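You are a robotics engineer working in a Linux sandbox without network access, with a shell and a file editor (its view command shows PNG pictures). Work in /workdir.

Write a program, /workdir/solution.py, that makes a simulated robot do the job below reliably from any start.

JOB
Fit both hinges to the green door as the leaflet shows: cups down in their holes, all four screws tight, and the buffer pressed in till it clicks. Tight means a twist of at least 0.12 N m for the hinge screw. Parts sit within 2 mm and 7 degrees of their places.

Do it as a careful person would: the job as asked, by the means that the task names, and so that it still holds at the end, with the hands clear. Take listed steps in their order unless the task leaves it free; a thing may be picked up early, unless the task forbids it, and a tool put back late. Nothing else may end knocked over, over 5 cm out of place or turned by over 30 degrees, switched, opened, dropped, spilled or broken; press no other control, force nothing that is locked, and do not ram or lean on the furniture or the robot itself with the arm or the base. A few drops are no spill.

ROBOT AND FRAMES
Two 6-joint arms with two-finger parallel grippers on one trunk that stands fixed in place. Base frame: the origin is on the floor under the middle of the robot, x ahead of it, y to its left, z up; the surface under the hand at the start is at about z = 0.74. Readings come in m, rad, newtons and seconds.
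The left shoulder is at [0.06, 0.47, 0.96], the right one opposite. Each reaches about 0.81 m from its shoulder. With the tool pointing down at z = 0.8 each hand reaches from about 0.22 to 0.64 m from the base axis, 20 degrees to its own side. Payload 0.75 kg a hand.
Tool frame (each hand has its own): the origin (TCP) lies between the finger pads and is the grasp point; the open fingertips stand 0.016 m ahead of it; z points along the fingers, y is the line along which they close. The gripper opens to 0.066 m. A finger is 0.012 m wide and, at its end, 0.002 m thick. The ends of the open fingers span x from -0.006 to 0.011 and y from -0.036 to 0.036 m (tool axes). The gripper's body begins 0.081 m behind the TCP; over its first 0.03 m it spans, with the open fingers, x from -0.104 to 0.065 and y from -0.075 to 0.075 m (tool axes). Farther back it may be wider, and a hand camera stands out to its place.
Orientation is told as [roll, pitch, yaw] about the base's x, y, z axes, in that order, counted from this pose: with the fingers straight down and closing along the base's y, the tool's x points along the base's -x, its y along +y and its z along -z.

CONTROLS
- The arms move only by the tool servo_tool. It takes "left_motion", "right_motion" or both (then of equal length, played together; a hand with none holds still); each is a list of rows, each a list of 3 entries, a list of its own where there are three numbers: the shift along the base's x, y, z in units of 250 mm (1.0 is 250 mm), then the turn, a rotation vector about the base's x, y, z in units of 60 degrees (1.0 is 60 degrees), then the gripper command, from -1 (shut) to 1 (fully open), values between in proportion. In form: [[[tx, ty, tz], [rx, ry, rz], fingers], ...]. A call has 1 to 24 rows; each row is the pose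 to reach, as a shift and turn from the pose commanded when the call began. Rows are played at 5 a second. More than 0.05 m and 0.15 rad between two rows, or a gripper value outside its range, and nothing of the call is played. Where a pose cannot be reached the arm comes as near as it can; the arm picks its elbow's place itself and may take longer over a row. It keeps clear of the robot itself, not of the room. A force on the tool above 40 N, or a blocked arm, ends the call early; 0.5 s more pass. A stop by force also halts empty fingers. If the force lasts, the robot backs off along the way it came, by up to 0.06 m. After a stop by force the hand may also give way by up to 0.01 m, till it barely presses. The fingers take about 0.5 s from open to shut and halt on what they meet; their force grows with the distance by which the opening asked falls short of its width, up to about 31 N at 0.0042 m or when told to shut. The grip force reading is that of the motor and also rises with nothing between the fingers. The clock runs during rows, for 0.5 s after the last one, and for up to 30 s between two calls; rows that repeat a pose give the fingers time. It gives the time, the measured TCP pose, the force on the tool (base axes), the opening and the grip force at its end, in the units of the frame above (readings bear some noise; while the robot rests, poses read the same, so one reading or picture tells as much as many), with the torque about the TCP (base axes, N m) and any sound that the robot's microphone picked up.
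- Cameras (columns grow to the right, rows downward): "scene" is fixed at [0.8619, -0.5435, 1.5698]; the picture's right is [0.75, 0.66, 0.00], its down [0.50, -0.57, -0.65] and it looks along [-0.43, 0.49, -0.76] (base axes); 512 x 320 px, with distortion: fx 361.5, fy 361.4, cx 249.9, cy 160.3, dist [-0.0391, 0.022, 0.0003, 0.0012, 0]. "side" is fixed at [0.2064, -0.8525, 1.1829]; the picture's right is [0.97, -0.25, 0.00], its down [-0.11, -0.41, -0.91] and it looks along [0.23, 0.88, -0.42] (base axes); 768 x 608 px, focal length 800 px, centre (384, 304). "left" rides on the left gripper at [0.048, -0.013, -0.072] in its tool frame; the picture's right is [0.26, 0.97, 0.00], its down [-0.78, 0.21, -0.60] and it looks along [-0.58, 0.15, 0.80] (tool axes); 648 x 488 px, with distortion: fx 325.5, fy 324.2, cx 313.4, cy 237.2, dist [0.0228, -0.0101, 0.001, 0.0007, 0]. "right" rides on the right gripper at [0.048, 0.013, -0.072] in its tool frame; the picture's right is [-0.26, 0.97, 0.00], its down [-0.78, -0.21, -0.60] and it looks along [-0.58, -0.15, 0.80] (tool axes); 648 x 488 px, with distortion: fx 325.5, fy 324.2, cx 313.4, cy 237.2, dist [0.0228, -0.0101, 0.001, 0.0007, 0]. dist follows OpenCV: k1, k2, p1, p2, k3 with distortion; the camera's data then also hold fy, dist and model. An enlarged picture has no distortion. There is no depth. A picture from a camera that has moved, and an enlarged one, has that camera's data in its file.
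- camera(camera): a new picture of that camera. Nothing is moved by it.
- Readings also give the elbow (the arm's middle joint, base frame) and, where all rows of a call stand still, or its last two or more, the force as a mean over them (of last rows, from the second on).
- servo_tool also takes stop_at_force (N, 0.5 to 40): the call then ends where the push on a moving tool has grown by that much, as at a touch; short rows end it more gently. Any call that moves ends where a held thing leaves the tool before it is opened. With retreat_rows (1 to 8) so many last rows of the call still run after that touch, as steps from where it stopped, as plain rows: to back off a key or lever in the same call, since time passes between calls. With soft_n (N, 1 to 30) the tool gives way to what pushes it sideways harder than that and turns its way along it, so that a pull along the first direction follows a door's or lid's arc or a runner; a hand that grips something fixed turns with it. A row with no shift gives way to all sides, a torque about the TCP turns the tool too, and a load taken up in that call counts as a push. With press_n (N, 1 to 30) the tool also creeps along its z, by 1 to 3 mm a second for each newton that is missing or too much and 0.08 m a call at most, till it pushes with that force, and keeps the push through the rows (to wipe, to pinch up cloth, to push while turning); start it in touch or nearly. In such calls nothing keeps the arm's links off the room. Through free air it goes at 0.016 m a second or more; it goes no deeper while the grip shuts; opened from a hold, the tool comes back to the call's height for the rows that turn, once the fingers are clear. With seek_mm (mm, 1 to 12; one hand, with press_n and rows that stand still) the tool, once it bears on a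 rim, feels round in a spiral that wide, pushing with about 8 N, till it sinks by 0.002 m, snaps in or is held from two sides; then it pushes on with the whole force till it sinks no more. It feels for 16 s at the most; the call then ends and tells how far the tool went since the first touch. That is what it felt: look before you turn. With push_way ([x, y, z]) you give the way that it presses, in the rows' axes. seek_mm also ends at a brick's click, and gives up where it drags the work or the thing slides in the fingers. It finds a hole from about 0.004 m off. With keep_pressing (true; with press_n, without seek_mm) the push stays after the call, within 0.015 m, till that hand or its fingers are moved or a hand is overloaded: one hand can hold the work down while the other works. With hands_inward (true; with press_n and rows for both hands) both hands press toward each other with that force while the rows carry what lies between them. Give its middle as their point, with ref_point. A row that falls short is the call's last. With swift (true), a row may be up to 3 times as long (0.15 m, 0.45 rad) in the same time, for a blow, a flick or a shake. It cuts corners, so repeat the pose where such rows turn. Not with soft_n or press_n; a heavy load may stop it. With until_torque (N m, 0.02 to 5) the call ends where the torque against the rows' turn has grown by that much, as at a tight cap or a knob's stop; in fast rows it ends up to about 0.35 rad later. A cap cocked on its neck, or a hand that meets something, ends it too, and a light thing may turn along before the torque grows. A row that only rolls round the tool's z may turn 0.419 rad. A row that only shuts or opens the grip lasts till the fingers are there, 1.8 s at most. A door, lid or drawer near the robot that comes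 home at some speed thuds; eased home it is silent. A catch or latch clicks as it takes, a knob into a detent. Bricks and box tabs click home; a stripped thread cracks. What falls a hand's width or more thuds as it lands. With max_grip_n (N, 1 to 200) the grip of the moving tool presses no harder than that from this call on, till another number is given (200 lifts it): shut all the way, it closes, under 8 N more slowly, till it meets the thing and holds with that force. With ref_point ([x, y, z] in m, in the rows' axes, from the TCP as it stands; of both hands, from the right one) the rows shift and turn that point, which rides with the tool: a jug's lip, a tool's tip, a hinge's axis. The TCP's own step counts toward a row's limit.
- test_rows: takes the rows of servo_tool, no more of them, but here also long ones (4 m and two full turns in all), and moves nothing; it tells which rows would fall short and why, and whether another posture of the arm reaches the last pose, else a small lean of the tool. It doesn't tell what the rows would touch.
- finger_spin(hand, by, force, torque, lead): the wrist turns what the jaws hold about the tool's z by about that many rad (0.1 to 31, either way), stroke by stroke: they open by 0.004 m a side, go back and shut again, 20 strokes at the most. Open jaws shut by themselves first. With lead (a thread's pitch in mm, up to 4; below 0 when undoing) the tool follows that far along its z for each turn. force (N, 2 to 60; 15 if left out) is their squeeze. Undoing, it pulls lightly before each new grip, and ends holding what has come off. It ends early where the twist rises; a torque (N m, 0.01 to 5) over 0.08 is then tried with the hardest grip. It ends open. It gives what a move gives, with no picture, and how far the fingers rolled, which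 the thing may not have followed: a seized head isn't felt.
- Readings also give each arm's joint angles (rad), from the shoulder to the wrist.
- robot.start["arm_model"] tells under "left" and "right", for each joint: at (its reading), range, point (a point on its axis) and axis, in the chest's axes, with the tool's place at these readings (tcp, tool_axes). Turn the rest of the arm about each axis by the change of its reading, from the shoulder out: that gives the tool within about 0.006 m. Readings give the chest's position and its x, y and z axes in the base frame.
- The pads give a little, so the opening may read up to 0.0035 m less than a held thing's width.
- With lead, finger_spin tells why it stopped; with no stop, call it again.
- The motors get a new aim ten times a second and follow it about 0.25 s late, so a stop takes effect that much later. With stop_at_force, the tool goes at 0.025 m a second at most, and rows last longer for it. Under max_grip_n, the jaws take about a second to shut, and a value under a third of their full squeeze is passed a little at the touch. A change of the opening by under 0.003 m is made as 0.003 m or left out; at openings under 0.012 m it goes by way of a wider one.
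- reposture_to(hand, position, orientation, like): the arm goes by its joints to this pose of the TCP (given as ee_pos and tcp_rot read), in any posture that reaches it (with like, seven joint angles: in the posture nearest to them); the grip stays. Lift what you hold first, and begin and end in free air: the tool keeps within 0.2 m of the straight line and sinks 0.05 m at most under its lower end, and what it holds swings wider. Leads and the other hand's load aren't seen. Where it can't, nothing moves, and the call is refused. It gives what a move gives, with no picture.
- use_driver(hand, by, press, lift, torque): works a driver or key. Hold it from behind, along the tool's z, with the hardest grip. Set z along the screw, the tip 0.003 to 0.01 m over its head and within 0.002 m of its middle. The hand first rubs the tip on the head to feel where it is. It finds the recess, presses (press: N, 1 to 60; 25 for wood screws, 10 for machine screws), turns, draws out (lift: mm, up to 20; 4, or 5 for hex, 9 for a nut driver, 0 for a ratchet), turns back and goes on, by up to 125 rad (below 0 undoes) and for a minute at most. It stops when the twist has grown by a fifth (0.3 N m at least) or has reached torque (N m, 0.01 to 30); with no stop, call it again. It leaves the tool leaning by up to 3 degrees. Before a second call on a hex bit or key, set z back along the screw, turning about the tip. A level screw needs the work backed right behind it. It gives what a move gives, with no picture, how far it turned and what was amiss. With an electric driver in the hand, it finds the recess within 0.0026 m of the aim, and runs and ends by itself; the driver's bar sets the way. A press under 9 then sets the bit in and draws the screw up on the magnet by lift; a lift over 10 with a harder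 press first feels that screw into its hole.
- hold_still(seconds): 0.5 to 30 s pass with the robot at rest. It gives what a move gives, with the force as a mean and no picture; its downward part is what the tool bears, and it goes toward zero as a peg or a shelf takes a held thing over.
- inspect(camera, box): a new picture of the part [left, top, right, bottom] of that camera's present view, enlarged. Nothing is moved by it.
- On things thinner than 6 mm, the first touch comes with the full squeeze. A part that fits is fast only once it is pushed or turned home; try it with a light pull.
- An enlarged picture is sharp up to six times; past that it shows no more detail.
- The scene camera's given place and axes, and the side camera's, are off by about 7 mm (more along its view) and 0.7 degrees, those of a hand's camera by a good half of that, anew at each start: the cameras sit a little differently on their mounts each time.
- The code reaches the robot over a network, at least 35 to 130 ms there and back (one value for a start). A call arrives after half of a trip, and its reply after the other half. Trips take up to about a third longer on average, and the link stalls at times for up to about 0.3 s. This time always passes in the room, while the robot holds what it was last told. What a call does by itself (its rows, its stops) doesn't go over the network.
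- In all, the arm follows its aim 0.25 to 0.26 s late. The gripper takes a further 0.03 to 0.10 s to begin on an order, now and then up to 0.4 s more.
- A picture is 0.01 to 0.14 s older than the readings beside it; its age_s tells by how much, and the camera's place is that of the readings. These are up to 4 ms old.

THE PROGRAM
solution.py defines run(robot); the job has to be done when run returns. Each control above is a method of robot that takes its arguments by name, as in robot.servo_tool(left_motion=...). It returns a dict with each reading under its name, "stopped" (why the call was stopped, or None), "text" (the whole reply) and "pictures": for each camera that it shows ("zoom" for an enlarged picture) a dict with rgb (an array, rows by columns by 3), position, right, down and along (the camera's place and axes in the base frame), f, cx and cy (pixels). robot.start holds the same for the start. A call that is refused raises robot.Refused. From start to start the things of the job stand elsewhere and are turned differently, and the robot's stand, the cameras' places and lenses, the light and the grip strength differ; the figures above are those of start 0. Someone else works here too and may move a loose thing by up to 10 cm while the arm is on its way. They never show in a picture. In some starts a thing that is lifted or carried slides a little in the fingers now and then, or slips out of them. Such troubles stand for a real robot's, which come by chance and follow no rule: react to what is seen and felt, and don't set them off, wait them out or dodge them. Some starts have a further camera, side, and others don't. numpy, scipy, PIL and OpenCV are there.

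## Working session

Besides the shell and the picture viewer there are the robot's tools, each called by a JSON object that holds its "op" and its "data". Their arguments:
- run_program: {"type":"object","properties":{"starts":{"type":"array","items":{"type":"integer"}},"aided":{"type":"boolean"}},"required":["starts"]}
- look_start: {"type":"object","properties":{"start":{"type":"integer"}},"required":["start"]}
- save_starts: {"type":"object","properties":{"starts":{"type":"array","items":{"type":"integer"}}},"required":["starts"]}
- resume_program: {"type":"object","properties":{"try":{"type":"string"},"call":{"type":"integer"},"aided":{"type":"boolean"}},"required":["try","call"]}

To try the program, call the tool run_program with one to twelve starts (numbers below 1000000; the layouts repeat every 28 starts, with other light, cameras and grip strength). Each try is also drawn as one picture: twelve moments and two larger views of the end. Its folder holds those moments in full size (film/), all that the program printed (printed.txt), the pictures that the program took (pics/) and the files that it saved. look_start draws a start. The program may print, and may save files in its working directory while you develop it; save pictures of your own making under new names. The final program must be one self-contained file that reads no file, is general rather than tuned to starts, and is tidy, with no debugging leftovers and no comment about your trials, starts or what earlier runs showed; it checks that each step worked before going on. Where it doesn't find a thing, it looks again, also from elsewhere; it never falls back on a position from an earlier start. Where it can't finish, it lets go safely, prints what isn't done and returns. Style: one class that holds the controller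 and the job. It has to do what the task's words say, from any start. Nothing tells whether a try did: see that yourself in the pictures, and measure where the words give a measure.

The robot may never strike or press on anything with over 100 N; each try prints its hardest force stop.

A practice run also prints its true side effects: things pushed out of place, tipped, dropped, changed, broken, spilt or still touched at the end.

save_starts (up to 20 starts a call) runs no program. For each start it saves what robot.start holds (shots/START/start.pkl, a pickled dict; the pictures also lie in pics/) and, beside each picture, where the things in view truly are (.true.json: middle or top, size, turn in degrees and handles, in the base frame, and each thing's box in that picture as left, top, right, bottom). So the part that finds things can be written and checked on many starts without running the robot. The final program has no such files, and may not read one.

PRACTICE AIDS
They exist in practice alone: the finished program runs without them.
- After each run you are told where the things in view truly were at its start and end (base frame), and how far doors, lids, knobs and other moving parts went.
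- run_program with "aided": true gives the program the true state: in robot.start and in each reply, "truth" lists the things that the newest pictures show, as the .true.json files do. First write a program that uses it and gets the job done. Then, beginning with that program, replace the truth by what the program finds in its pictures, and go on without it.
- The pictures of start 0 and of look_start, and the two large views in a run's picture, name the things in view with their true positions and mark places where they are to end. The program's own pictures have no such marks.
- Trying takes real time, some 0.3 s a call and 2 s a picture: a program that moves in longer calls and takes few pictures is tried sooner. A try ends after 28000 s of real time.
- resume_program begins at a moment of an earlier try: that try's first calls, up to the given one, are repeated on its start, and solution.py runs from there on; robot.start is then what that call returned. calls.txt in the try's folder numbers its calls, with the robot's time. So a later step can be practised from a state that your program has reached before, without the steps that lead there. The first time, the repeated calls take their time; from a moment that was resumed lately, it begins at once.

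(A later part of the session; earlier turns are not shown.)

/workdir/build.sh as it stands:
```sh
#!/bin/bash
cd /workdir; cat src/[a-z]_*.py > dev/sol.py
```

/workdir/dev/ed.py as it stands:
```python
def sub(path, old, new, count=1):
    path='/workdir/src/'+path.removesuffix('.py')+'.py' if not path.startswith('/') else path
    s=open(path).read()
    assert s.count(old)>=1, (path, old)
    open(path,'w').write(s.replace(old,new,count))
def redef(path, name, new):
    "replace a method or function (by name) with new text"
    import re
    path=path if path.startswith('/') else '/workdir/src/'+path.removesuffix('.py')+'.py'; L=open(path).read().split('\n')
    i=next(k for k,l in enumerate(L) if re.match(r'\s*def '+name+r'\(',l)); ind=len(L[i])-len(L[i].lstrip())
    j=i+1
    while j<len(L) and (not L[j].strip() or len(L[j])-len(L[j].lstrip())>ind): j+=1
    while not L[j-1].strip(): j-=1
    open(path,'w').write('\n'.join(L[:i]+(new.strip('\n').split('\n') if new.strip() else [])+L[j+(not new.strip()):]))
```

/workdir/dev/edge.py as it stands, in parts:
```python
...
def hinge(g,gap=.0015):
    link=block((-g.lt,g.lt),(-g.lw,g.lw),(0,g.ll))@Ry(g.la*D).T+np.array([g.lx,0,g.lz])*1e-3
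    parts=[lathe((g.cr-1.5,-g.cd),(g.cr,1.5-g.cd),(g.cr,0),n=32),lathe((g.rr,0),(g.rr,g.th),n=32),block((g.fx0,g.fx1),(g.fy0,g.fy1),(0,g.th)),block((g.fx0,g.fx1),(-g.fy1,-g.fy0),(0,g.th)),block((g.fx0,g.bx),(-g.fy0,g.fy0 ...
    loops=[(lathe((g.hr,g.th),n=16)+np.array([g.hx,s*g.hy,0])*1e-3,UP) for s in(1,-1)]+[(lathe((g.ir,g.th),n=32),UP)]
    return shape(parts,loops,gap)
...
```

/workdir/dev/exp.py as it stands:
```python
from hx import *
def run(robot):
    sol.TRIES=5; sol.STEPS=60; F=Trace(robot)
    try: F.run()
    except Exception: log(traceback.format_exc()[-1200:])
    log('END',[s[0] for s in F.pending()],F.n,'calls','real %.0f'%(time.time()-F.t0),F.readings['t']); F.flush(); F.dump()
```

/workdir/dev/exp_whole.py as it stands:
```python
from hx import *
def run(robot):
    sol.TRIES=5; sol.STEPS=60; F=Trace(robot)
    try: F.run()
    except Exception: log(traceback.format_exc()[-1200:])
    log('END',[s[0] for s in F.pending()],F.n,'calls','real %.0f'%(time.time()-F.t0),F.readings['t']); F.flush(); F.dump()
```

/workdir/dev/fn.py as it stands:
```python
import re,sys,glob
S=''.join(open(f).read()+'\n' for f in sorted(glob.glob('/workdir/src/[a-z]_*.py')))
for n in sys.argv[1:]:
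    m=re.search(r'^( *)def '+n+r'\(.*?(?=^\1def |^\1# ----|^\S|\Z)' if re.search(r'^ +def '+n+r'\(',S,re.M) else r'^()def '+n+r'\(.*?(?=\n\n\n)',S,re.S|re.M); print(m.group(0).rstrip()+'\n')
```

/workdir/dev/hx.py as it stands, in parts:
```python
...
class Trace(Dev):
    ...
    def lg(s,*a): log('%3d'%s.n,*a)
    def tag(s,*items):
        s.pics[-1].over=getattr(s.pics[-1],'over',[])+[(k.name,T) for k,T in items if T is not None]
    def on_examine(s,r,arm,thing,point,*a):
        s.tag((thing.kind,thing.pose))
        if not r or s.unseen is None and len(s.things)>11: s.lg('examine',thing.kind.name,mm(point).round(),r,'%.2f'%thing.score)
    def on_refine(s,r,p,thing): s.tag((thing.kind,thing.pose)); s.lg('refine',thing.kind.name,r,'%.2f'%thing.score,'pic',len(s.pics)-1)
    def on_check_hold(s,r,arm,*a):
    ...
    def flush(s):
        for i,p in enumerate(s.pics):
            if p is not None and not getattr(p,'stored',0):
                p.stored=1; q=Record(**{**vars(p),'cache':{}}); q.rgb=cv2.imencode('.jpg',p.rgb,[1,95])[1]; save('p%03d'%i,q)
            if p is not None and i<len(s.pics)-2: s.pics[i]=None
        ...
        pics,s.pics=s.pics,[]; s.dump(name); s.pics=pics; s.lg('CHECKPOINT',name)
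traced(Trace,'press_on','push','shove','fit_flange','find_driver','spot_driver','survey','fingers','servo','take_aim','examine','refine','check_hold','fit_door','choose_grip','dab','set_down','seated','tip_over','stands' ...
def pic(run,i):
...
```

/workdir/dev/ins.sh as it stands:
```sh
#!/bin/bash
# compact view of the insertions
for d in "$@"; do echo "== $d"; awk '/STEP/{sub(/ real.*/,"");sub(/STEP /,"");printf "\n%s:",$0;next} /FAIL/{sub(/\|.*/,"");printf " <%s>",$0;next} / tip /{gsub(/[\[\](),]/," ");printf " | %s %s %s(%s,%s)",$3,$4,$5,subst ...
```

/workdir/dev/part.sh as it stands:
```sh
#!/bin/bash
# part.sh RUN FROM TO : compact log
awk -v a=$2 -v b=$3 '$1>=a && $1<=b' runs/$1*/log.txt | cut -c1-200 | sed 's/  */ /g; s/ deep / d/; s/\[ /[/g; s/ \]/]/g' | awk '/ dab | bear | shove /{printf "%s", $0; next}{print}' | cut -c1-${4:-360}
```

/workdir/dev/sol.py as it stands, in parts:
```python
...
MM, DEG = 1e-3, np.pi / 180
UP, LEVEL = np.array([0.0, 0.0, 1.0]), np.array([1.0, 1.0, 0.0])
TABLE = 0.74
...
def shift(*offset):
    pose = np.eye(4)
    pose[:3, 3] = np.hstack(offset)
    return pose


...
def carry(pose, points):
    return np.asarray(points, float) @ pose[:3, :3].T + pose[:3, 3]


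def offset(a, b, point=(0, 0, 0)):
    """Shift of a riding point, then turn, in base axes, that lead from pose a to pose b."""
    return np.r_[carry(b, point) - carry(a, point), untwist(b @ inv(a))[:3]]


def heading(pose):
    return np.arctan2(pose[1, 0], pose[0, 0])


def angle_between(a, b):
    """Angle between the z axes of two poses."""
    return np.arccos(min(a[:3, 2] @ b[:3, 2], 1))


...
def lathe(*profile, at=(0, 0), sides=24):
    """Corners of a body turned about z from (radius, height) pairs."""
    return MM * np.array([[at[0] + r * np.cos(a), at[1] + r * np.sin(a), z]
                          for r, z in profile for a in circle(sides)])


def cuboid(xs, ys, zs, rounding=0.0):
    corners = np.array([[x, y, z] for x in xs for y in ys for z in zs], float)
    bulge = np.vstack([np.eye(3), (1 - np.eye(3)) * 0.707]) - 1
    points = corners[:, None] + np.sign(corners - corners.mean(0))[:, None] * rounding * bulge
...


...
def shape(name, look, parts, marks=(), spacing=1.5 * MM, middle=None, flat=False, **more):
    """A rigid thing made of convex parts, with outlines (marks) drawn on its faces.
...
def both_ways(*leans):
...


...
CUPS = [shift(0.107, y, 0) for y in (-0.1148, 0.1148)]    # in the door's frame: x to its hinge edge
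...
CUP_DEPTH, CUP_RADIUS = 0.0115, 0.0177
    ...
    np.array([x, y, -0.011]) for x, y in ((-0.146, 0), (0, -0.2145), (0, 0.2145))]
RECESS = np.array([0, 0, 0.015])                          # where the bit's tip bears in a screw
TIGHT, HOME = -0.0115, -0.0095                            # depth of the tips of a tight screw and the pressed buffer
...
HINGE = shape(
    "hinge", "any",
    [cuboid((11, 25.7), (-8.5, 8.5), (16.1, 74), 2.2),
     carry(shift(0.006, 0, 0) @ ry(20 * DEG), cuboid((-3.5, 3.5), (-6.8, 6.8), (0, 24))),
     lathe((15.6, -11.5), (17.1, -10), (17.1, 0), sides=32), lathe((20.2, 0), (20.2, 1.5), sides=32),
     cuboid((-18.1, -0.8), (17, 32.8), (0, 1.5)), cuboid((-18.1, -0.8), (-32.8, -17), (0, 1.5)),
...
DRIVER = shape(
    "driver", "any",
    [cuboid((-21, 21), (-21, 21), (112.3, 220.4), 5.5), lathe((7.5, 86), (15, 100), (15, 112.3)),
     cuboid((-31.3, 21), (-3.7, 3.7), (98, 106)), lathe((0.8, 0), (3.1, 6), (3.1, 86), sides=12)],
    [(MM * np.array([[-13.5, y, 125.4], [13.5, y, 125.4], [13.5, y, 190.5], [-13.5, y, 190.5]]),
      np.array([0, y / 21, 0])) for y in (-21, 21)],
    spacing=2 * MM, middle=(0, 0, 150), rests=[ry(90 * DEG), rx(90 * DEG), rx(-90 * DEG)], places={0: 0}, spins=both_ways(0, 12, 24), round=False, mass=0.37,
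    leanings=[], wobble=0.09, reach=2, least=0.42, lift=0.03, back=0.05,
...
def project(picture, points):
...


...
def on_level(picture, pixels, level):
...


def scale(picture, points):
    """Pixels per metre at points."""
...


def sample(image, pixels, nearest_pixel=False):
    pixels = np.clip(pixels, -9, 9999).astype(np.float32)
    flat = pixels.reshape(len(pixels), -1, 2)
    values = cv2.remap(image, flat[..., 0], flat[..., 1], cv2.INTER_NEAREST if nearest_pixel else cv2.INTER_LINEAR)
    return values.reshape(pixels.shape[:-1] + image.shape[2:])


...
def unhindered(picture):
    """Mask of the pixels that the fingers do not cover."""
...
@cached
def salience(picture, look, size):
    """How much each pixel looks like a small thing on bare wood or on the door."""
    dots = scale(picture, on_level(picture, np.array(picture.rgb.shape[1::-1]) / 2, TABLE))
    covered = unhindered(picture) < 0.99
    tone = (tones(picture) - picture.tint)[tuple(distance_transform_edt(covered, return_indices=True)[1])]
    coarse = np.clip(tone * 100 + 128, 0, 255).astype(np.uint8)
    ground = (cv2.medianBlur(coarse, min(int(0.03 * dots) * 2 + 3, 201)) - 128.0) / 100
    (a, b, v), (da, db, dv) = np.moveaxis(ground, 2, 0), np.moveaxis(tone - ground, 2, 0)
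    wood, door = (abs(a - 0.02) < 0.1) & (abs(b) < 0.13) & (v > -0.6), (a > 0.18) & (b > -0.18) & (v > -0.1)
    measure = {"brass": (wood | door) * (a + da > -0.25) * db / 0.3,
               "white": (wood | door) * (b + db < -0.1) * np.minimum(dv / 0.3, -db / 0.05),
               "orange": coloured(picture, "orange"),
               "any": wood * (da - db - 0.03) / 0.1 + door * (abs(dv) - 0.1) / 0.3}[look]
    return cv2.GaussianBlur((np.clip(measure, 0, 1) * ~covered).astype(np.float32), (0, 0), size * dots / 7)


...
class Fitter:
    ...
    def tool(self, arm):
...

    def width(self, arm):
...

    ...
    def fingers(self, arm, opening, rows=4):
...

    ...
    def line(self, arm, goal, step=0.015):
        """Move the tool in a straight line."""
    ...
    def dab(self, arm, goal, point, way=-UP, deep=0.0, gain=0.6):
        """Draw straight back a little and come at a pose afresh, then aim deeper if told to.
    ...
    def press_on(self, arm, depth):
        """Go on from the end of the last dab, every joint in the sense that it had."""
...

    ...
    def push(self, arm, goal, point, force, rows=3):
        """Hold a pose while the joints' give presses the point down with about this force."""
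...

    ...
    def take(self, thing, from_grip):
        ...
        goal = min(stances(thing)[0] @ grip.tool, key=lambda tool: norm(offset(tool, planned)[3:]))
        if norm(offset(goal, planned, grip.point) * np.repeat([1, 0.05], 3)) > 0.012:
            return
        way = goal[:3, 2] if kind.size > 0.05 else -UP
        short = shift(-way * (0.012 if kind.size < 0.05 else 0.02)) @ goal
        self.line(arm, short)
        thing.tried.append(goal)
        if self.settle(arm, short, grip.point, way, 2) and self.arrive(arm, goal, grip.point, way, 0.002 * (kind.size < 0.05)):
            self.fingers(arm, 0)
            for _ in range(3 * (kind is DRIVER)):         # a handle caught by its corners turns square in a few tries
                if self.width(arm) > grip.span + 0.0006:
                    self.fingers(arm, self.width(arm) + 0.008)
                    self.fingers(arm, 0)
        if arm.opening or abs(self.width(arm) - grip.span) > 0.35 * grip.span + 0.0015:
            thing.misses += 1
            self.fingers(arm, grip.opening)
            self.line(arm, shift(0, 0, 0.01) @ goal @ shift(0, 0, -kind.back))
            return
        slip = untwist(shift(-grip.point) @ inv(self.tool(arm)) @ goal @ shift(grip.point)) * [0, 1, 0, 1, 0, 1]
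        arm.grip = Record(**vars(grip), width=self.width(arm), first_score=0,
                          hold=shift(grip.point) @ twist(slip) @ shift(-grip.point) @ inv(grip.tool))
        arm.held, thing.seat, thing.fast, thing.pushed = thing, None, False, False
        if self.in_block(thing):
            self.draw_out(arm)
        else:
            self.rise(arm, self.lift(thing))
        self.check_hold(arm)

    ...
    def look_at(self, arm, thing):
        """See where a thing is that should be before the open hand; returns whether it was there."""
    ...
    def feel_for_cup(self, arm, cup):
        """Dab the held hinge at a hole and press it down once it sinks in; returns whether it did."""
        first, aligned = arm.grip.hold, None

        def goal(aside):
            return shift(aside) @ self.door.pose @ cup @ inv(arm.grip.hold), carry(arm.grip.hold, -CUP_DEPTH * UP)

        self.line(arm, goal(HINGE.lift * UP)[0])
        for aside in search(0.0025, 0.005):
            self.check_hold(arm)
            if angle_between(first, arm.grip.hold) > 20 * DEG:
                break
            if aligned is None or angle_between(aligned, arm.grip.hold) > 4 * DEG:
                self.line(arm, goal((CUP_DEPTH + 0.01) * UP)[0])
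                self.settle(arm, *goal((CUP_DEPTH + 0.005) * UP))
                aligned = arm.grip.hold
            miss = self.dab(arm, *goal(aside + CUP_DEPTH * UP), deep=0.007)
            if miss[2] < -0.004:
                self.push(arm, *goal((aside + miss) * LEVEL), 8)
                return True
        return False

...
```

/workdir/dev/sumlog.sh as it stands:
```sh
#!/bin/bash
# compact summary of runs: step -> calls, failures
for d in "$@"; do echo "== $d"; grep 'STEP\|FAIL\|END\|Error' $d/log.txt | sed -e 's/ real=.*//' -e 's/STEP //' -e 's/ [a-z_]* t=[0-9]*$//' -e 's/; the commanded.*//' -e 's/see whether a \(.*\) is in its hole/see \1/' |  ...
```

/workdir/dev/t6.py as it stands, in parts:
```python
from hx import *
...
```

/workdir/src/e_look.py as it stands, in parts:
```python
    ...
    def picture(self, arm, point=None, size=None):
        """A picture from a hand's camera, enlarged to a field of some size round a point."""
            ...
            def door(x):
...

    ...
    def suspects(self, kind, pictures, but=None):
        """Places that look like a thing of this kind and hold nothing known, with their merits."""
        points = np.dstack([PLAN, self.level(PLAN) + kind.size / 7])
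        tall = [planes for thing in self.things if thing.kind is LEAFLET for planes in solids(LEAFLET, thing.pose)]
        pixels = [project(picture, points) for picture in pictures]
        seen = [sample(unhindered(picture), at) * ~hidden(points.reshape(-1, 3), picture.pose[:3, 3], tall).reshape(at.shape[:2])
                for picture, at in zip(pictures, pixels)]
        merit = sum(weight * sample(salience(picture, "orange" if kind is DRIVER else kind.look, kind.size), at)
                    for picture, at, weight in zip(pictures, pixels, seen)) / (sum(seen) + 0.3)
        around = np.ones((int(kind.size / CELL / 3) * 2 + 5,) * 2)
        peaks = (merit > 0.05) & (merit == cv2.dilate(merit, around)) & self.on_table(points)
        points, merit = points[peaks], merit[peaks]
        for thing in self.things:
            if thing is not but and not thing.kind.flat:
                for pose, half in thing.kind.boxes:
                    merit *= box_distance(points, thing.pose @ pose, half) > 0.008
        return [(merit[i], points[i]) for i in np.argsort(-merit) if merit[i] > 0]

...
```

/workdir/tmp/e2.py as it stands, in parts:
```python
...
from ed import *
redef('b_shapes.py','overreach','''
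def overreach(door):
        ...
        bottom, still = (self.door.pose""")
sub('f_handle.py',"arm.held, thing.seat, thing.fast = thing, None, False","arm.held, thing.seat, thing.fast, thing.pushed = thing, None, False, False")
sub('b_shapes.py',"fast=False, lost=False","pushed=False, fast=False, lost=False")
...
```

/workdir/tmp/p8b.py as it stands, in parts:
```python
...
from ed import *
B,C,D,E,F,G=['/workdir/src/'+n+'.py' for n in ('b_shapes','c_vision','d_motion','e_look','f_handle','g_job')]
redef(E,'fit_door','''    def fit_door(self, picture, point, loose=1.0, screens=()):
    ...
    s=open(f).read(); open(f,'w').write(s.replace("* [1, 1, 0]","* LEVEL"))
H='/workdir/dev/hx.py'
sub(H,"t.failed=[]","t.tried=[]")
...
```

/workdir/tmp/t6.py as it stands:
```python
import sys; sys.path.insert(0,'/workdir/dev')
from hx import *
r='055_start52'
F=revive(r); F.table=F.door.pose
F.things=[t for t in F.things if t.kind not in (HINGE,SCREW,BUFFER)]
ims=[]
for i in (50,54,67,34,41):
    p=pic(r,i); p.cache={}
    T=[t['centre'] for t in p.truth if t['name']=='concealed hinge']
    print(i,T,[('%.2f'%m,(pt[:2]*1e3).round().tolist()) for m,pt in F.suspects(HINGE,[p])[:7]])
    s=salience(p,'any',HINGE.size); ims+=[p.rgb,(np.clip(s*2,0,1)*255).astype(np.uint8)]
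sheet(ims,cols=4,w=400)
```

```bash
cd /workdir && python - <<'E'
import sys; sys.path.insert(0,'/workdir/dev')
from ed import *
sub('c_vision','''def salience(picture, look, size):
    """How much each pixel looks like a small thing on bare wood or on the door."""
    dots = scale(picture, on_level(picture, np.array(picture.rgb.shape[1::-1]) / 2, TABLE))
    covered = unhindered(picture) < 0.99
''','''def salience(picture, look):
    """How much each pixel looks like a small thing on bare wood or on the door."""
    dots, covered = table_scale(picture), unhindered(picture) < 0.99
''')
sub('c_vision','''    return cv2.GaussianBlur((np.clip(measure, 0, 1) * ~covered).astype(np.float32), (0, 0), size * dots / 7)
''','''    return (np.clip(measure, 0, 1) * ~covered).astype(np.float32)


def likeness(picture, kind, door):
    """How much the surroundings of each pixel look like a thing; the door's own patches look like a hinge."""
    measure = salience(picture, "orange" if kind is DRIVER else kind.look).copy()
    for patch in PATCHES * (kind is HINGE):
        cv2.fillConvexPoly(measure, cv2.convexHull(project(picture, carry(door, patch)).astype(np.int32)), 0.1)
    return cv2.GaussianBlur(measure, (0, 0), kind.size * table_scale(picture) / 7)
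''')
sub('c_vision','''def sample(image''','''def table_scale(picture):
    return scale(picture, on_level(picture, np.array(picture.rgb.shape[1::-1]) / 2, TABLE))


def sample(image''')
sub('e_look','sample(salience(picture, "orange" if kind is DRIVER else kind.look, kind.size), at)','sample(likeness(picture, kind, self.door.pose), at)')
sub('b_shapes','RECESS = ','''PATCHES = [cuboid((-36, -5), (-171, -96), (0, 0))] + [     # the door's label and its large holes
    lathe((20, 0)) + cup[:3, 3] for cup in CUPS]
RECESS = ''')
E
./build.sh; sed -i 's/salience(p,.any.,HINGE.size)/likeness(p,HINGE,F.door.pose)/' tmp/t6.py; python tmp/t6.py
```

```text
50 [[0.634, 0.039, 0.781], [0.38, 0.41, 0.762]] [('0.23', [620.0, 70.0]), ('0.15', [625.0, -100.0]), ('0.05', [490.0, -130.0])]
54 [[0.634, 0.039, 0.781], [0.38, 0.41, 0.762]] [('0.26', [620.0, 65.0]), ('0.19', [625.0, -125.0]), ('0.05', [490.0, -130.0])]
67 [[0.634, 0.039, 0.781], [0.38, 0.41, 0.762]] [('0.23', [620.0, 65.0]), ('0.19', [620.0, -130.0]), ('0.16', [630.0, -195.0]), ('0.11', [705.0, -85.0]), ('0.08', [330.0, -130.0]), ('0.05', [490.0, -130.0])]
34 [[0.381, 0.005, 0.781], [0.38, 0.41, 0.762]] [('0.07', [645.0, -160.0]), ('0.06', [570.0, -205.0]), ('0.05', [480.0, -130.0])]
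41 [[0.382, 0.006, 0.81], [0.38, 0.41, 0.762]] [('0.14', [405.0, 5.0]), ('0.08', [315.0, 25.0])]
```

```bash
cd /workdir && sed -i 's/    lathe((20, 0)) + cup\[:3, 3\] for cup in CUPS\]/    lathe((24, 0)) + cup[:3, 3] for cup in CUPS]/' src/b_shapes.py; dev/part.sh 055_start52 738 790 420 | head -30; echo; dev/part.sh 055_start54 396 484 520; echo;  dev/part.sh 055_start55 555 620 520
```

```text
738 STEP tighten screw 3 drive t=2082 real=2379
740 hold True 0.74 w 41.5 [0.3 2.8 0.5] [-1.9 0.4 1.1] pic 207
742 dab [0.9 -0.2 -2.7] d0 743 dab [-0.8 1.5 0.] d0 744 aim True bit 0.86 screw 0.77 [0.4 -0.4 17.8] pic 208
745 dab [0.1 -0.2 1.] d0 746 dab [-0.6 0.2 -1.1] d0 747 aim True bit 0.83 screw 0.75 [-0.7 -0. 7.7] pic 209
748 dab [0. 1.4 -0.9] d0.003 749 bear 14 sank 1.5 [-0.9 -0.4 -2.4] F [1.4, 1.7, 4.6] 0.05750 bear 18 sank 3.3 [-2.8 -1.9 -5.7] F [1.0, 1.2, 5.7] -0.02751 bear 22 sank 3.2 [-1.8 -2.6 -8.9] F [-0.9, -2.1, 8.8] 0.05752 bear 26 sank 6.7 [-3.1 -1.7 -15.6] F [0.8, 0.8, 11.3] 0.5753 bear 30 sank 0.1 [-1.5 -0.7 -15.7] F [-2.3, -2.5, 18.7] 0.39 heard: click754 bear 0 sank 0.1 [-2.1 0.1 -4.8] F [-2.0, -1.4, -3.5] 0.23755 pull 
756 pull -22 [3.9 2.6 0.7 5. -21.8 -1.8] F [12.3, 12.7, -14.0] [0.06, -0.05, -0.02]
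757 pull -24 [9.1 1.1 21.2 16. -24.7 -10.8] F [4.9, 5.5, -9.0] [0.01, 0.11, 0.05]
758 STEP tighten screw 4 drive t=2120 real=2436
759 FAIL the right arm was stopped: stopped in row 6 (right hand): the arm was blocked; the commanded pose is now the measured one | 
760 STEP tighten screw 4 drive t=2124 real=2442
761 SHORT ['right hand out of reach, approached as far as the arm can: row 1 (row 1: the arm is stretched; short by 0.02 m and 0.035 rad)'] [0.91 1.09 0.28 2.4 -0.48 0.63]
762 take_aim False
765 hold True 0.70 w 41.5 [0.2 3.1 0.3] [-1.6 0.4 3.6] pic 210
767 dab [-0.4 -0.3 -1.4] d0 768 dab [1. -2.2 1.7] d0.003 772 refine driver True 0.64 pic 211
772 set down
772 grip driver left fine z [0.91 0. -0.42] x [0.4 0. 0.9] q [1. 0.8 1.2 -0.1 0.8 0.3]
775 refine driver True 0.78 pic 212
777 dab [-1.2 -4. 2.] d0 778 dab [1.6 0.9 -1.4] d0 779 dab [0.5 0.6 -1.4] d0.0 780 dab [-1.8 -0.6 0.6] d0.0 781 dab [-0.9 0.9 1.1] d0.0 782 dab [-0.4 -0.8 -1.8] d0.0 783 dab [0.5 -0.5 0.7] d0.0 784 shut w 41.5
786 hold True 0.77 w 41.5 [0.8 -0. -0.2] [1.7 0.8 1.1] pic 213
787 FAIL the driver left the fingers | ('stopped in row 14 (left hand): the held thing left the tool; the commanded pose is now the measured one', 0.0, 0.0657)
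788 STEP tighten screw 4 drive t=2184 real=2497

396 door True 0.75 [509.9 44.2] -0.64 hinge -0.1 [0.0, 0.0] pic 95
396 stands True 0.81 [-0.4 -0.1] [-0.2 -0.1 -0.4] ([0.605, -0.041, 0.766], 0) pic 95
396 STEP tighten screw 1 drive t=943 real=1001
396 grip driver right fine z [1. 0. -0.09] x [0.1 0. 1.] q [0.2 0.6 2.1 2.7 1. 0.2]
401 refine driver True 0.58 pic 96
403 dab [0.1 -0.1 -0.9] d0 404 dab [-0.3 0.1 0.9] d0 405 dab [0.1 -0. -0.3] d0.0 406 shut w 42.7
408 shut w 42.5
409 shove [-0.7 0.5 -1. -6.3 3.6 5.6]410 shove [-1. 0.2 -1.5 -0.3 4.5 4.]411 shove [-0.2 -0.3 -3.1 -2.7 5.2 1.5]412 shove [-0.9 1.2 -1. -9. 3.2 5.4]413 shove [-0.5 0.7 -1.2 -4.5 3.7 3.5]414 shove [-0.7 0.9 -1.8 -5.9 3. 5.7]415 shove [-0.5 1.4 -0.6 -6.1 3.8 8.5]417 hold True 0.70 w 42.3 [-0.9 1.3 -1.4] [-0.2 -1.6 -3.5] pic 97
419 hold True 0.57 w 42.3 [-1.2 1.4 -0.6] [2.7 -1.2 -5.1] pic 98
421 dab [-0. -1.6 -3.4] d0 422 dab [-0.8 1.5 1.3] d0 423 aim True bit 0.33 screw 0.62 [-0.3 0.6 18.9] pic 99
424 dab [-0.4 0.2 -0.9] d0 425 dab [0.4 0.1 0.2] d0 426 aim True bit 0.26 screw 0.59 [1.1 -1.2 8.8] pic 100
427 dab [1.5 1.5 2.8] d0.003 428 dab [0.8 0.2 3.1] d0.003 429 dab [1.3 0.8 2.8] d0.003 430 dab [-0.1 0.8 3.1] d0.003 431 bear 14 sank 1.6 [-4.8 3.3 1.5] F [3.4, 2.8, 4.1] -0.01432 bear 18 sank 2.0 [-4.6 -0.6 -0.5] F [3.1, 2.1, 5.6] 0.02433 bear 22 sank 2.9 [-2.1 -6.3 -3.4] F [-0.1, -2.2, 9.4] 0.01434 bear 26 sank 4.1 [-3.3 -5.2 -7.5] F [-2.4, -2.9, 11.7] 0.03435 bear 30 sank 1.1 [-3.6 -3.3 -8.6] F [-0.8, 1.1, 15.7] -0.01436 bear 30 sank 0.1 [-3.3 -3.4 -8.8] F [-0.4, -0.3, 15.2] -0.03437 bear 30 sank 4.8 [-8.2 0.2 -
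443 FAIL the screw has not gone down | 
444 STEP see whether a screw is in its hole look_again t=1030 real=1106
447 hold True 0.74 w 41.6 [0.1 1.5 0.1] [2.1 -0.3 -4.7] pic 101
449 dab [-1.6 0.3 -1.3] d0 450 dab [-0.1 -0.5 -0.5] d0.003 454 refine driver True 0.85 pic 102
454 set down
456 door True 0.71 [509.7 43.9] -0.60 hinge 0.8 [0.0, 0.0] pic 103
456 stands True 0.92 [-0.3 -0.3] [-0.3 0. -10.5] ([0.604, -0.089, 0.755], 0) pic 103
456 STEP tighten screw 1 drive t=1052 real=1133
456 grip driver right fine z [1. 0. -0.09] x [0.1 0. 1.] q [0.8 0.6 1.4 -0.1 1. 0.9]
458 refine driver True 0.82 pic 104
460 dab [-1.2 1.1 0.2] d0 461 dab [-0.4 -0.5 -0.5] d0 462 dab [0.9 -1.1 -1.] d0.0 463 dab [-0.4 1.3 0.8] d0.0 464 dab [-0. 0.4 0.3] d0.0 465 shut w 41.6
467 hold True 0.81 w 41.6 [-0.2 0.3 0.1] [-1. -0.2 0.3] pic 105
470 hold True 0.73 w 41.6 [-0.2 0.1 0.1] [-1.1 -0.2 0.5] pic 106
472 dab [-0.5 1.1 -3.4] d0 473 dab [-0.6 0.4 1.2] d0 474 aim True bit 0.58 screw 0.68 [-0.7 -0.5 19.] pic 107
475 dab [-0.8 -1. 0.7] d0 476 dab [0.1 0.4 -0.5] d0 477 aim True bit 0.79 screw 0.71 [0.6 -0.9 8.4] pic 108
478 dab [1.1 1.3 -0.7] d0.003 479 bear 14 sank 1.6 [0.5 1.4 -2.3] F [3.9, 3.2, 2.4] 0.12480 bear 18 sank -0.0 [0.3 1.4 -2.3] F [3.0, 1.7, 5.8] 0.12 heard: click481 bear 0 sank -0.3 [-0.1 1.1 -1.] F [1.3, 0.7, -2.4] 0.28482 pull -20 [8.2 7.1 24.5 22.3 -43.8 -3.6] F [-0.4, -0.3, -5.3] [-0.05, 0.08, 0.01]
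483 STEP tighten screw 2 drive t=1105 real=1190

555 shove [-0.4 0.9 0. 5.1 3.7 4.6]557 hold True 0.45 w 49.1 [2.3 3.5 2.2] [-9. 1.7 1.] pic 130
559 hold True 0.52 w 49.1 [2.9 2. 1.2] [-10.8 2.5 -0.2] pic 131
561 hold True 0.56 w 49.1 [2.9 1.7 0.9] [-11. 2.8 -0.5] pic 132
563 dab [-0.9 1.6 -4.7] d0 564 dab [0.4 0.7 0.] d0 565 aim True bit 0.38 screw 0.72 [0.5 -0.6 17.9] pic 133
566 dab [0.1 -0.3 -0.3] d0 567 aim True bit 0.45 screw 0.69 [0.1 0.6 8.6] pic 134
568 dab [0.3 0.5 -2.6] d0.003 569 bear 14 sank 11.6 [-6. -2.2 -14.2] F [-0.1, -0.4, -0.9] 0.02570 bear 18 sank 12.3 [-6.4 -3.6 -26.5] F [-2.7, -2.0, 2.7] 0.02571 bear 22 sank 0.0 [-1.1 0.6 -26.6] F [-0.5, -0.3, 9.3] -0.05572 bear 26 sank 0.2 [-1.3 4.4 -26.8] F [-0.5, 0.8, 12.4] 0.0573 bear 30 sank 0.1 [-1.7 5.6 -26.9] F [2.3, 2.9, 13.8] -0.06574 bear 0 sank -0.3 [-1.7 1.8 -15.5] F [-0.7, -1.4, -3.4] 0.02575 pull -20 [11. 8.9 28.7 26.5 -51.5 -3.] F [3.4, 3.4, -5.1] [0.01, 0.06, -0.04]
576 FAIL the screw has not gone down | 
577 STEP see whether a screw is in its hole look_again t=1210 real=1307
580 hold True 0.57 w 46.7 [2.4 -3.1 0.7] [-13.9 2.4 -1.7] pic 135
582 hold True 0.52 w 46.7 [1.9 -3.2 0.8] [-19.8 2.4 -1.5] pic 136
584 dab [-0.1 -0.2 -3.1] d0 585 dab [0.7 0.3 1.4] d0.003 589 refine driver True 0.55 pic 137
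589 set down
591 door True 0.70 [506.8 55.] 0.22 hinge 1.9 [1.0, 0.0] pic 138
591 stands True 0.82 [0.6 -0.4] [-0.4 0.2 -0.5] ([0.606, -0.089, 0.766], 0) pic 138
591 STEP tighten screw 1 drive t=1236 real=1338
591 grip driver right fine z [1. 0. -0.09] x [0.1 0. 1.] q [0.7 0.7 1.2 0.1 1.2 -1.7]
593 refine driver True 0.53 pic 139
595 dab [0.6 0.6 -0.8] d0 596 dab [0.7 0.2 0.1] d0 597 dab [-0.4 -0.2 -0.3] d0.0 598 shut w 41.6
600 hold True 0.81 w 41.6 [-0.3 0.5 0.1] [-0.4 -0.5 -2.2] pic 140
603 hold True 0.80 w 41.6 [-0.3 0.2 0.1] [-0.9 -0.6 0.8] pic 141
605 dab [-0.2 1.4 -3.8] d0 606 dab [-0.4 -1. -0.8] d0 607 aim True bit 0.72 screw 0.67 [1.4 -1.2 17.] pic 142
608 dab [0.1 -0.7 0.1] d0 609 aim True bit 0.70 screw 0.62 [0.4 -1.6 8.9] pic 143
610 dab [0.5 2.5 -0.5] d0.003 611 dab [0.2 1.2 0.5] d0.003 612 bear 14 sank 1.4 [-0.5 1.3 -0.9] F [3.9, 2.6, 2.7] 0.03613 bear 18 sank 2.1 [-1.3 0.2 -3.1] F [3.0, 2.3, 4.5] 0.04614 bear 22 sank 2.2 [-1.9 -1. -5.3] F [1.3, 1.4, 7.7] 0.05615 bear 26 sank 4.1 [-2.1 -1.7 -9.4] F [0.4, 1.6, 8.9] 0.03616 bear 30 sank 3.0 [-1.6 -1.6 -12.4] F [-0.6, -1.0, 14.8] 0.4 heard: click617 bear 0 sank -0.3 [-2.3 -1.4 -1.1] F [-3.2, -0.4, -2.3] 0.16618 pull -20 [7.2 5.6 23.7 22.5 -36.2 5.9] F [-0.1, 0.3, -5.5] [-0.06, 0.01, -0.05]
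619 STEP tighten screw 2 drive t=1290 real=1402
```

```bash
cd /workdir && dev/part.sh 055_start55 533 556 300; grep -h "driver .* block" runs/055*/log.txt; dev/part.sh 055_start55 150 158 300;  dev/part.sh 055_start55 205 226 300; dev/ins.sh runs/055* | grep "set screw\|set the buffer" | cut -c1-700
```

```text
533 door True 0.67 [506.2 53.6] 0.25 hinge -1.5 [-1.0, 0.0] pic 128
533 stands True 0.73 [0.3 0.7] [-0.2 -0.1 -0.4] ([0.607, -0.041, 0.766], 0) pic 128
533 STEP tighten screw 1 drive t=1135 real=1225
533 grip driver right fine z [1. 0. -0.09] x [0.1 0. 1.] q [0.5 0.7 1.8 -2.6 0.9 -0.3]
537 refine driver True 0.62 pic 129
539 dab [0.6 -0. -1.3] d0 540 dab [0.4 -0.3 -0.7] d0 541 dab [-0.5 0.6 -0.3] d0.0 542 shut w 45.4
544 shut w 45.1
546 shut w 42.9
548 shut w 49.4
549 shove [0. 0.1 -2.6 -1.9 6.5 0.]550 shove [-0.4 -0.1 -0.9 -2.9 6.3 0.4]551 shove [-0.3 -0. -3.6 -1.4 9.1 -0.1]552 shove [-0.5 0.1 -2.4 -0.7 7.4 1.3]553 shove [-0.3 0.3 -3. -3.5 6.3 1.1]554 shove [-0.3 0.7 -2.7 -1.1 6.7 4.]555 shove [-0.4 0.9 0. 5.1 3.7 4.6]
 53 driver 0.88 block 0.94 driver d=[ 4.1  0.4 -1.7] axis 0.4 yaw 0.4 (tilt 0) block turn -0.3 pic 16
 55 driver 0.86 block 0.92 driver d=[-0.3 -7.7 -0.8] axis 0.8 yaw -1.9 (tilt 0) block turn 1.6 pic 16
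 53 driver 0.77 block 0.83 driver d=[-2.3  4.4 -0.3] axis 1.2 yaw -1.5 (tilt 0) block turn 2.1 pic 16
 52 driver 0.65 block 0.89 driver d=[-0.3 -3.6 -2.3] axis 1.1 yaw 3.2 (tilt 0) block turn -3.3 pic 16
155 door True 1.00 [501.1 51.2] 0.26 pic 40
155 seated True 0.63 [-0. -0.3 1.8] [0.7 1.2 -1.1] [([0.615, -0.065, 0.789], -90.0, 0), ([0.615, 0.165, 0.789], -88.0, 0), ([0.505, 0.05, 0.749], -90.0, 0)]
155 FAIL the hinge does not sit right | 
156 STEP fit hinge 2 fit_hinge t=402 real=378
156 grip hinge left fine z [0.71 0. -0.71] x [-0.7 0. -0.7] q [0.7 0.7 1.4 -0.9 0.6 1.4]
206 dab [-0.2 0.7 -0.6] d0 207 dab [0.3 0.4 -2.2] d0.003 211 refine screw True 0.87 pic 52
211 set down
211 grip screw left fine z [0.73 0. -0.68] x [-0.7 0. -0.7] q [0.7 0.8 1.2 0.6 1. 1.7]
216 refine screw True 0.82 pic 53
218 dab [-0.6 -0.2 -2.6] d0 219 dab [0.2 -0.5 0.6] d0 220 dab [0.5 -0.1 -0.7] d0.002 221 shut w 9.5
223 hold True 0.53 w 9.5 [-1.5 -1. 2.] [1.3 0.3 -0.7] pic 54
224 FAIL the screw left the fingers | ('stopped in row 13 (left hand): the held thing left the tool; the commanded pose is now the measured one', 0.0, 0.0656)
225 STEP set screw 3 stand t=540 real=513
458 set screw 3 stand t=1474: R <471 FAIL the screw left the fingers >
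472 set screw 3 stand t=1513: <479 FAIL no grip brings the screw to its place >
480 set screw 3 stand t=1531: gl0.67 | -12.4 1.7 0.(67,4) | -1.5 1.3 3.9(71,7) | 1.7 0.5 -0.3(66,0) stands=True
550 set screw 1 stand t=1683: gr0.6 | -14.6 2. 0.(67,2) | 0.4 0.1 4.7(72,3) | -0.1 0.2 -0.8(66,0) stands=True
580 set screw 4 stand t=1747: R gl0.53 | -15.7 -0.9 0.(67,2) | -0. 0.1 3.6(7,1) | -0.8 0.2 -0.5(66,0) stands=True
643 set screw 2 stand t=1894: gr0.67 | -15.9 0.4 -0.(67,1) | -1.7 0.7 4.1(71,1) | 2.6 0.2 -0.4(66,0) sh | 5.5 0.4 -0.2(66,0) sh | -1.3 -1.2 1.8(69,0) | -3.5 -1.9 4.3(7,10) | -1.4 -0.3 -0.3(66,0) stands=True
905 set the buffer stand t=2440: gr0.77 | 16. 6.1 -0.(68,2) | -0.2 -2. 4.2(72,1) | -0.5 1. -4.7(64,1) stands=True
185 set screw 3 stand t=495: R gl0.53 | -15. 2.4 0.(67,3) | 1.8 -1.4 8.1(75,4) | -3.9 -0.2 0.8(69,15) | 2. 0. 7.2(76,3) | -1.1 0.6 0.2(69,1) stands=True
245 set screw 1 stand t=627: R gr0.6 | -13.8 1.2 -0.(67,1) | 1.2 -0.8 4.5(71,2) | 0.7 0.9 0.1(67,0) stands=True
294 set screw 4 stand t=730: R gl0.53 | -15.1 -0.1 0.(67,4) | -0.2 -0.2 6.2(73,4) | 1.6 -0.8 -1.9(66,0) stands=True
344 set screw 2 stand t=838: R gr0.6 | -14.4 0.4 0.(67,1) | -0.4 -0.3 4.4(71,2) | 2. -1.9 1.7(68,3) | 1.4 0.4 -0.4(66,0) stands=True
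598 set the buffer stand t=1323: R gr0.77 | 19.4 0.5 0.(68,1) | 1.1 -0.3 4.7(73,2) | -0.2 0.5 -4.5(64,2) stands=True
189 set screw 3 stand t=461: R gl0.73 <224 FAIL the screw left the fingers >
225 set screw 3 stand t=540: gl0.53 | -13.7 0.3 0.(67,10) | 0.4 1. 3.3(7,7) | -1. -0.2 -0.4(66,0) stands=True
259 set screw 1 stand t=596: R gr0.73 | -16.8 -0.6 -0.(67,2) | 1.3 -0.5 5.(72,2) | 1.2 1.3 -1.(66,0) stands=True
314 set screw 4 stand t=710: R gl0.53 | -14.7 -0.7 0.(67,7) | -0.6 0.2 5.(72,7) | None 0.605 0.188(,) | None 0.605 0.191(,) | None 0.606 0.188(,) <454 FAIL the screw does not find its hole >
455 set screw 4 stand t=986: gl0.53 | -14.3 -0.7 -0.(67,0) | -0.5 0.1 3.9(7,2) | 0.7 -0.2 -0.7(66,0) stands=True
481 set screw 2 stand t=1031: R gr0.6 | -16.7 -0.3 -0.(67,0) | 1. -1.2 4.8(71,0) | 0.1 -0. -0.1(66,0) stands=True
733 set the buffer stand t=1498: gr0.71 <746 FAIL the buffer left the fingers >
747 set the buffer stand t=1533: R gr0.64 | 17.6 -0.9 0.(68,2) | -0.4 -0.9 4.9(73,1) | 1.5 0.2 -4.8(64,1) stands=True
314 set screw 3 stand t=714: R gl0.53 | -13.8 -0.8 0.(67,3) | 0.7 -1.5 5.1(71,4) | -1.3 0.4 -0.1(66,0) stands=True
361 set screw 1 stand t=807: gr0.53 gr0.67 R gr0.53 | -14.7 0.9 0.(67,5) | 0.1 0.8 7.9(74,5) | 1.1 0.5 -1.4(66,0) stands=True
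432 set screw 4 stand t=966: gl0.6 | -12.3 -3. 0.(67,2) | -0.6 -0.3 3.2(7,1) | 0.5 0.4 -0.7(66,0) stands=True
463 set screw 2 stand t=1032: gr0.6 | -14.8 1.8 -0.(67,0) | -1.4 -0.7 4.4(7,1) | 0.3 0.5 0.6(67,3) stands=True
652 set the buffer stand t=1386: R gr0.71 | 15.6 2.3 0.(68,2) | 1.2 -0.7 4.1(72,1) | -0.4 0.9 -5.2(63,1) stands=True
```

```bash
cd /workdir && dev/part.sh 055_start55 345 456 260 | grep -v "examine .* False" | head -60
```

```text
346 hold True 0.63 w 9.7 [-1.1 -1.1 4.9] [0.5 0. 1.4] ROUGH pic 83
348 hold True 0.70 w 9.7 [-1.8 -0.5 7.4] [0.5 0.1 1.4] ROUGH pic 84
350 dab [0.8 1. -1.4] d0 351 dab [-0.9 -0.8 -3.1] d0.003 355 refine screw True 0.67 pic 85
355 set down
355 grip screw right rough z [0.97 0. -0.23] x [0.2 0. 1.] q [0.9 0.8 1.1 -0. 1.2 2.4]
358 refine screw True 0.71 pic 86
360 dab [0.9 0.5 -0.9] d0 361 dab [0.5 -0.2 -0.5] d0 362 dab [0.5 0.3 1.6] d0.002 363 shut w 9.5
365 hold True 0.85 w 9.5 [1.8 0.7 3.4] [-0.8 -0.9 1.4] ROUGH pic 87
367 hold True 0.84 w 9.5 [2. 0.9 3.5] [-0.8 -1. 1.5] ROUGH pic 88
369 dab [0.3 0.8 -2.] d0 370 dab [0.3 0.4 -1.6] d0.003 374 refine screw True 0.73 pic 89
374 set down
374 grip screw right rough z [0.97 -0. -0.23] x [0. 1. 0.] q [0.9 0.8 1.1 -0. 1.2 1.]
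376 refine screw True 0.66 pic 90
378 dab [0.4 1.3 -1.1] d0 379 dab [0.1 -0.2 0.4] d0 380 dab [0.4 -0.7 0.8] d0.002 381 shut w 16.5
383 hold True 0.73 w 16.5 [1.5 -0.2 -1.] [0.6 -0.2 0.7] ROUGH pic 91
385 hold True 0.81 w 16.5 [2.4 -0.4 -1.1] [0.5 -0.2 0.8] ROUGH pic 92
387 dab [1. 0.6 -0.5] d0 388 dab [0.3 -0.5 -3.] d0.003 392 refine screw True 0.66 pic 93
392 set down
392 grip screw right rough z [0.97 0. -0.23] x [0. -1. -0.] q [0.9 0.8 1.1 -0. 1.2 -2.3]
395 refine screw True 0.61 pic 94
397 dab [0.9 1.1 -1.] d0 398 dab [0.2 -0.3 -0.6] d0 399 dab [0.1 -0.2 1.2] d0.002 400 shut w 16.5
402 hold True 0.48 w 16.5 [-0.9 23.6 0.9] [-0.2 -0.4 0.6] ROUGH pic 95
405 hold True 0.55 w 16.5 [-2.2 23.2 2.5] [-0.4 -0.8 0.4] ROUGH pic 96
407 dab [0.7 0.2 -1.5] d0 408 dab [-0.2 0.1 -0.4] d0.003 412 refine screw True 0.49 pic 97
412 set down
412 grip screw left fine z [0.53 0. -0.85] x [-0.8 0. -0.5] q [0.8 0.9 1.2 0.9 0.7 1.7]
418 refine screw True 0.84 pic 98
420 dab [1.3 0.3 0.3] d0 421 dab [0.2 -0.4 0.2] d0 422 dab [-0.9 -0.6 0.5] d0.002 423 shut w 9.5
425 hold True 0.67 w 9.5 [2.8 -3.9 -1.7] [0.4 -0. -1.2] pic 99
428 hold True 0.76 w 9.7 [0.9 -5.4 -0.4] [0.6 0.1 -1.1] pic 100
429 door True 0.60 [505. 52.4] 0.44 hinge 1.1 [1.0, 0.0] pic 101
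431 dab [0.7 0.4 0.2] d0 432 dab [-1.1 -0.4 -0.9] d0 433 dab [-0.4 -0.3 1.8] d0.003 434 hold True 0.62 w 9.7 [0.5 -4.7 -0.2] [0.6 0.1 -1.1] pic 102
434 door True 0.60 [502.7 53.] 0.44 hinge 2.2 [1.0, 0.0] pic 102
434 tip [-14.7 -0.7 0.] ([0.589, 0.189, 0.767], 7)
435 dab [-0. 1.2 -0.9] d0 436 dab [-0.4 -0.1 -0.1] d0 437 hold True 0.66 w 9.7 [0.7 -4.3 -0.2] [0.6 0.1 -1.1] pic 103
437 door True 0.58 [504.4 52.3] 1.03 hinge 1.5 [1.0, 0.0] pic 103
437 tip [-0.6 0.2 5.] ([0.604, 0.19, 0.772], 7)
438 dab [-0.1 -1.6 -0.5] d0.0013 439 hold False 0.23 w 9.5 [0.7 -4.3 -0.2] [0.6 0.1 -1.1] pic 104
439 door True 0.65 [505.4 52.1] 1.03 hinge -0.0 [-1.0, 0.0] pic 104
439 tip None ([0.605, 0.188, 0.774], 17)
440 dab [-1. 1.6 -3.] d0.0013 441 hold False 0.35 w 9.5 [0.7 -4.3 -0.2] [0.6 0.1 -1.1] pic 105
441 door True 0.62 [505.2 51.9] 1.03 hinge 0.2 [-1.0, 0.0] pic 105
441 tip None ([0.605, 0.191, 0.772], 16)
442 dab [0. -0.8 -1.7] d0.0013 443 hold False 0.26 w 9.5 [0.7 -4.3 -0.2] [0.6 0.1 -1.1] pic 106
443 door True 0.63 [505.3 52.2] 1.03 hinge -0.2 [-1.0, 0.0] pic 106
443 tip None ([0.606, 0.188, 0.773], 16)
447 hold False 0.13 w 9.5 [0.7 -4.3 -0.2] [0.6 0.1 -1.1] pic 107
449 dab [0.1 0.3 -0.6] d0 450 dab [1.7 -0.9 0.8] d0.003 454 refine screw True 0.82 pic 108
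454 set down
454 FAIL the screw does not find its hole | 
455 STEP set screw 4 stand t=986 real=1042
455 grip screw left fine z [0.53 0. -0.85] x [-0.8 0. -0.5] q [1.1 0.8 1.4 -0.7 1.4 -0.9]
```

```bash
cd /workdir && python - <<'E'
import sys; sys.path.insert(0,'/workdir/dev')
from ed import *
sub('f_handle','''            self.fingers(arm, 0)
            for _ in range(3 * (kind is DRIVER)):         # a handle caught by its corners turns square in a few tries
                if self.width(arm) > grip.span + 0.0006:
                    self.fingers(arm, self.width(arm) + 0.008)
                    self.fingers(arm, 0)
        if arm.opening or abs(self.width(arm) - grip.span) > 0.35 * grip.span + 0.0015:
            thing.misses += 1
            self.fingers(arm, grip.opening)
            self.line(arm, shift(0, 0, 0.01) @ goal @ shift(0, 0, -kind.back))
            return
''','''            self.fingers(arm, 0)
        missed = arm.opening or abs(self.width(arm) - grip.span) > 0.35 * grip.span + 0.0015
        askew = kind is DRIVER and self.width(arm) > grip.span + 0.0003 * len(thing.tried)
        if missed or askew:
            self.fingers(arm, grip.opening)
            self.line(arm, shift(0, 0, 0.01) @ goal @ shift(0, 0, -kind.back))
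            thing.misses += bool(missed)
            if not missed:                                # a handle caught by its corners has turned part of the way
                thing.tried[-1] = shift(UP)
                self.look_at(arm, thing)
            return
''')
sub('b_shapes','spins=both_ways(0, 12, 24), round=False, mass=0.37','spins=both_ways(0, 5, 12, 24), round=False, mass=0.37')
sub('g_job','''        first, aligned = arm.grip.hold, None

        def goal(aside):
            return shift(aside) @ self.door.pose @ cup''','''        first, aligned, top = arm.grip.hold, None, 0

        def goal(aside):
            return shift(aside) @ self.door.pose @ cup''')
sub('g_job','''            miss = self.dab(arm, *goal(aside + CUP_DEPTH * UP), deep=0.007)
            if miss[2] < -0.004:
                self.push(arm, *goal((aside + miss) * LEVEL), 8)
                return True
''','''            tool, point = goal(aside + CUP_DEPTH * UP)
            if self.dab(arm, tool, point, deep=0.007)[2] < top - 0.0008:      # the cup's chamfer may have caught
                self.press_on(arm, 0.008)
            miss = offset(tool, self.tool(arm), point)[:3]
            top = max(top, miss[2])
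            if miss[2] < -0.005:
                self.push(arm, *goal((aside + miss) * LEVEL), 8)
                return True
''')
sub('/workdir/dev/hx.py',"def on_refine(s,r,p,thing): s.tag((thing.kind,thing.pose)); s.lg('refine',thing.kind.name,r,'%.2f'%thing.score,'pic',len(s.pics)-1)",
"""def refine(s,p,thing):
        T=thing.pose; r=super().refine(p,thing); s.tag((thing.kind,thing.pose)); m=thing.kind.middle
        s.lg('refine',thing.kind.name,r,'%.2f'%thing.score,'moved %.0f axis %.0f spin %.0f'%(1e3*norm(carry(T,m)-carry(thing.pose,m)),angle_between(T,thing.pose)/DEG,heading(inv(T)@thing.pose)/DEG),'pic',len(s.pics)-1); return r""")
sub('/workdir/dev/hx.py',"'examine','refine',","'examine',")
sub('/workdir/dev/exp_whole.py',"F.readings['t']); F.flush()","F.readings['t'],'cpu %.0f'%time.process_time(),'rss',__import__('resource').getrusage(0).ru_maxrss//1024); F.flush()")
E
./build.sh; cp dev/exp_whole.py dev/exp.py; python -c "
import sys; sys.path.insert(0,'/workdir/dev'); import hx"; sed -i 's/cut -c1-150/cut -c1-170/' dev/sumlog.sh; free -m
```

```text
               total        used        free      shared  buff/cache   available
Mem:            3984         401        3376          13         453        3583
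Swap:              0           0           0
```

```bash
cd /workdir && python - <<'E'
import sys; sys.path.insert(0,'/workdir/dev')
from ed import *
sub('f_handle','''grip.span + 0.0003 * len(thing.tried)
        if missed or askew:
''','''grip.span + 0.0003 * (1 + thing.misses)
        if missed or askew:
            thing.misses += 1
''')
sub('f_handle','''            thing.misses += bool(missed)
''','')
sub('f_handle','thing.tried[-1] = shift(UP)','thing.tried.pop()')
E
./build.sh; python dev/fn.py take
```

```text
    def take(self, thing, from_grip):
        """Grip a thing and lift it; nothing is taken if the last look shows it elsewhere."""
        kind = thing.kind
        arm, grip, planned, joints = self.choose_grip(thing, from_grip)
        self.travel(arm, joints, grip.opening)
        if not self.look_at(arm, thing):
            thing.misses += 1
            return
        goal = min(stances(thing)[0] @ grip.tool, key=lambda tool: norm(offset(tool, planned)[3:]))
        if norm(offset(goal, planned, grip.point) * np.repeat([1, 0.05], 3)) > 0.012:
            return
        way = goal[:3, 2] if kind.size > 0.05 else -UP
        short = shift(-way * (0.012 if kind.size < 0.05 else 0.02)) @ goal
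        self.line(arm, short)
        thing.tried.append(goal)
        if self.settle(arm, short, grip.point, way, 2) and self.arrive(arm, goal, grip.point, way, 0.002 * (kind.size < 0.05)):
            self.fingers(arm, 0)
        missed = arm.opening or abs(self.width(arm) - grip.span) > 0.35 * grip.span + 0.0015
        askew = kind is DRIVER and self.width(arm) > grip.span + 0.0003 * (1 + thing.misses)
        if missed or askew:
            thing.misses += 1
            self.fingers(arm, grip.opening)
            self.line(arm, shift(0, 0, 0.01) @ goal @ shift(0, 0, -kind.back))
            if not missed:                                # a handle caught by its corners has turned part of the way
                thing.tried.pop()
                self.look_at(arm, thing)
            return
        slip = untwist(shift(-grip.point) @ inv(self.tool(arm)) @ goal @ shift(grip.point)) * [0, 1, 0, 1, 0, 1]
        arm.grip = Record(**vars(grip), width=self.width(arm), first_score=0,
                          hold=shift(grip.point) @ twist(slip) @ shift(-grip.point) @ inv(grip.tool))
        arm.held, thing.seat, thing.fast, thing.pushed = thing, None, False, False
        if self.in_block(thing):
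            self.draw_out(arm)
        else:
            self.rise(arm, self.lift(thing))
        self.check_hold(arm)
```

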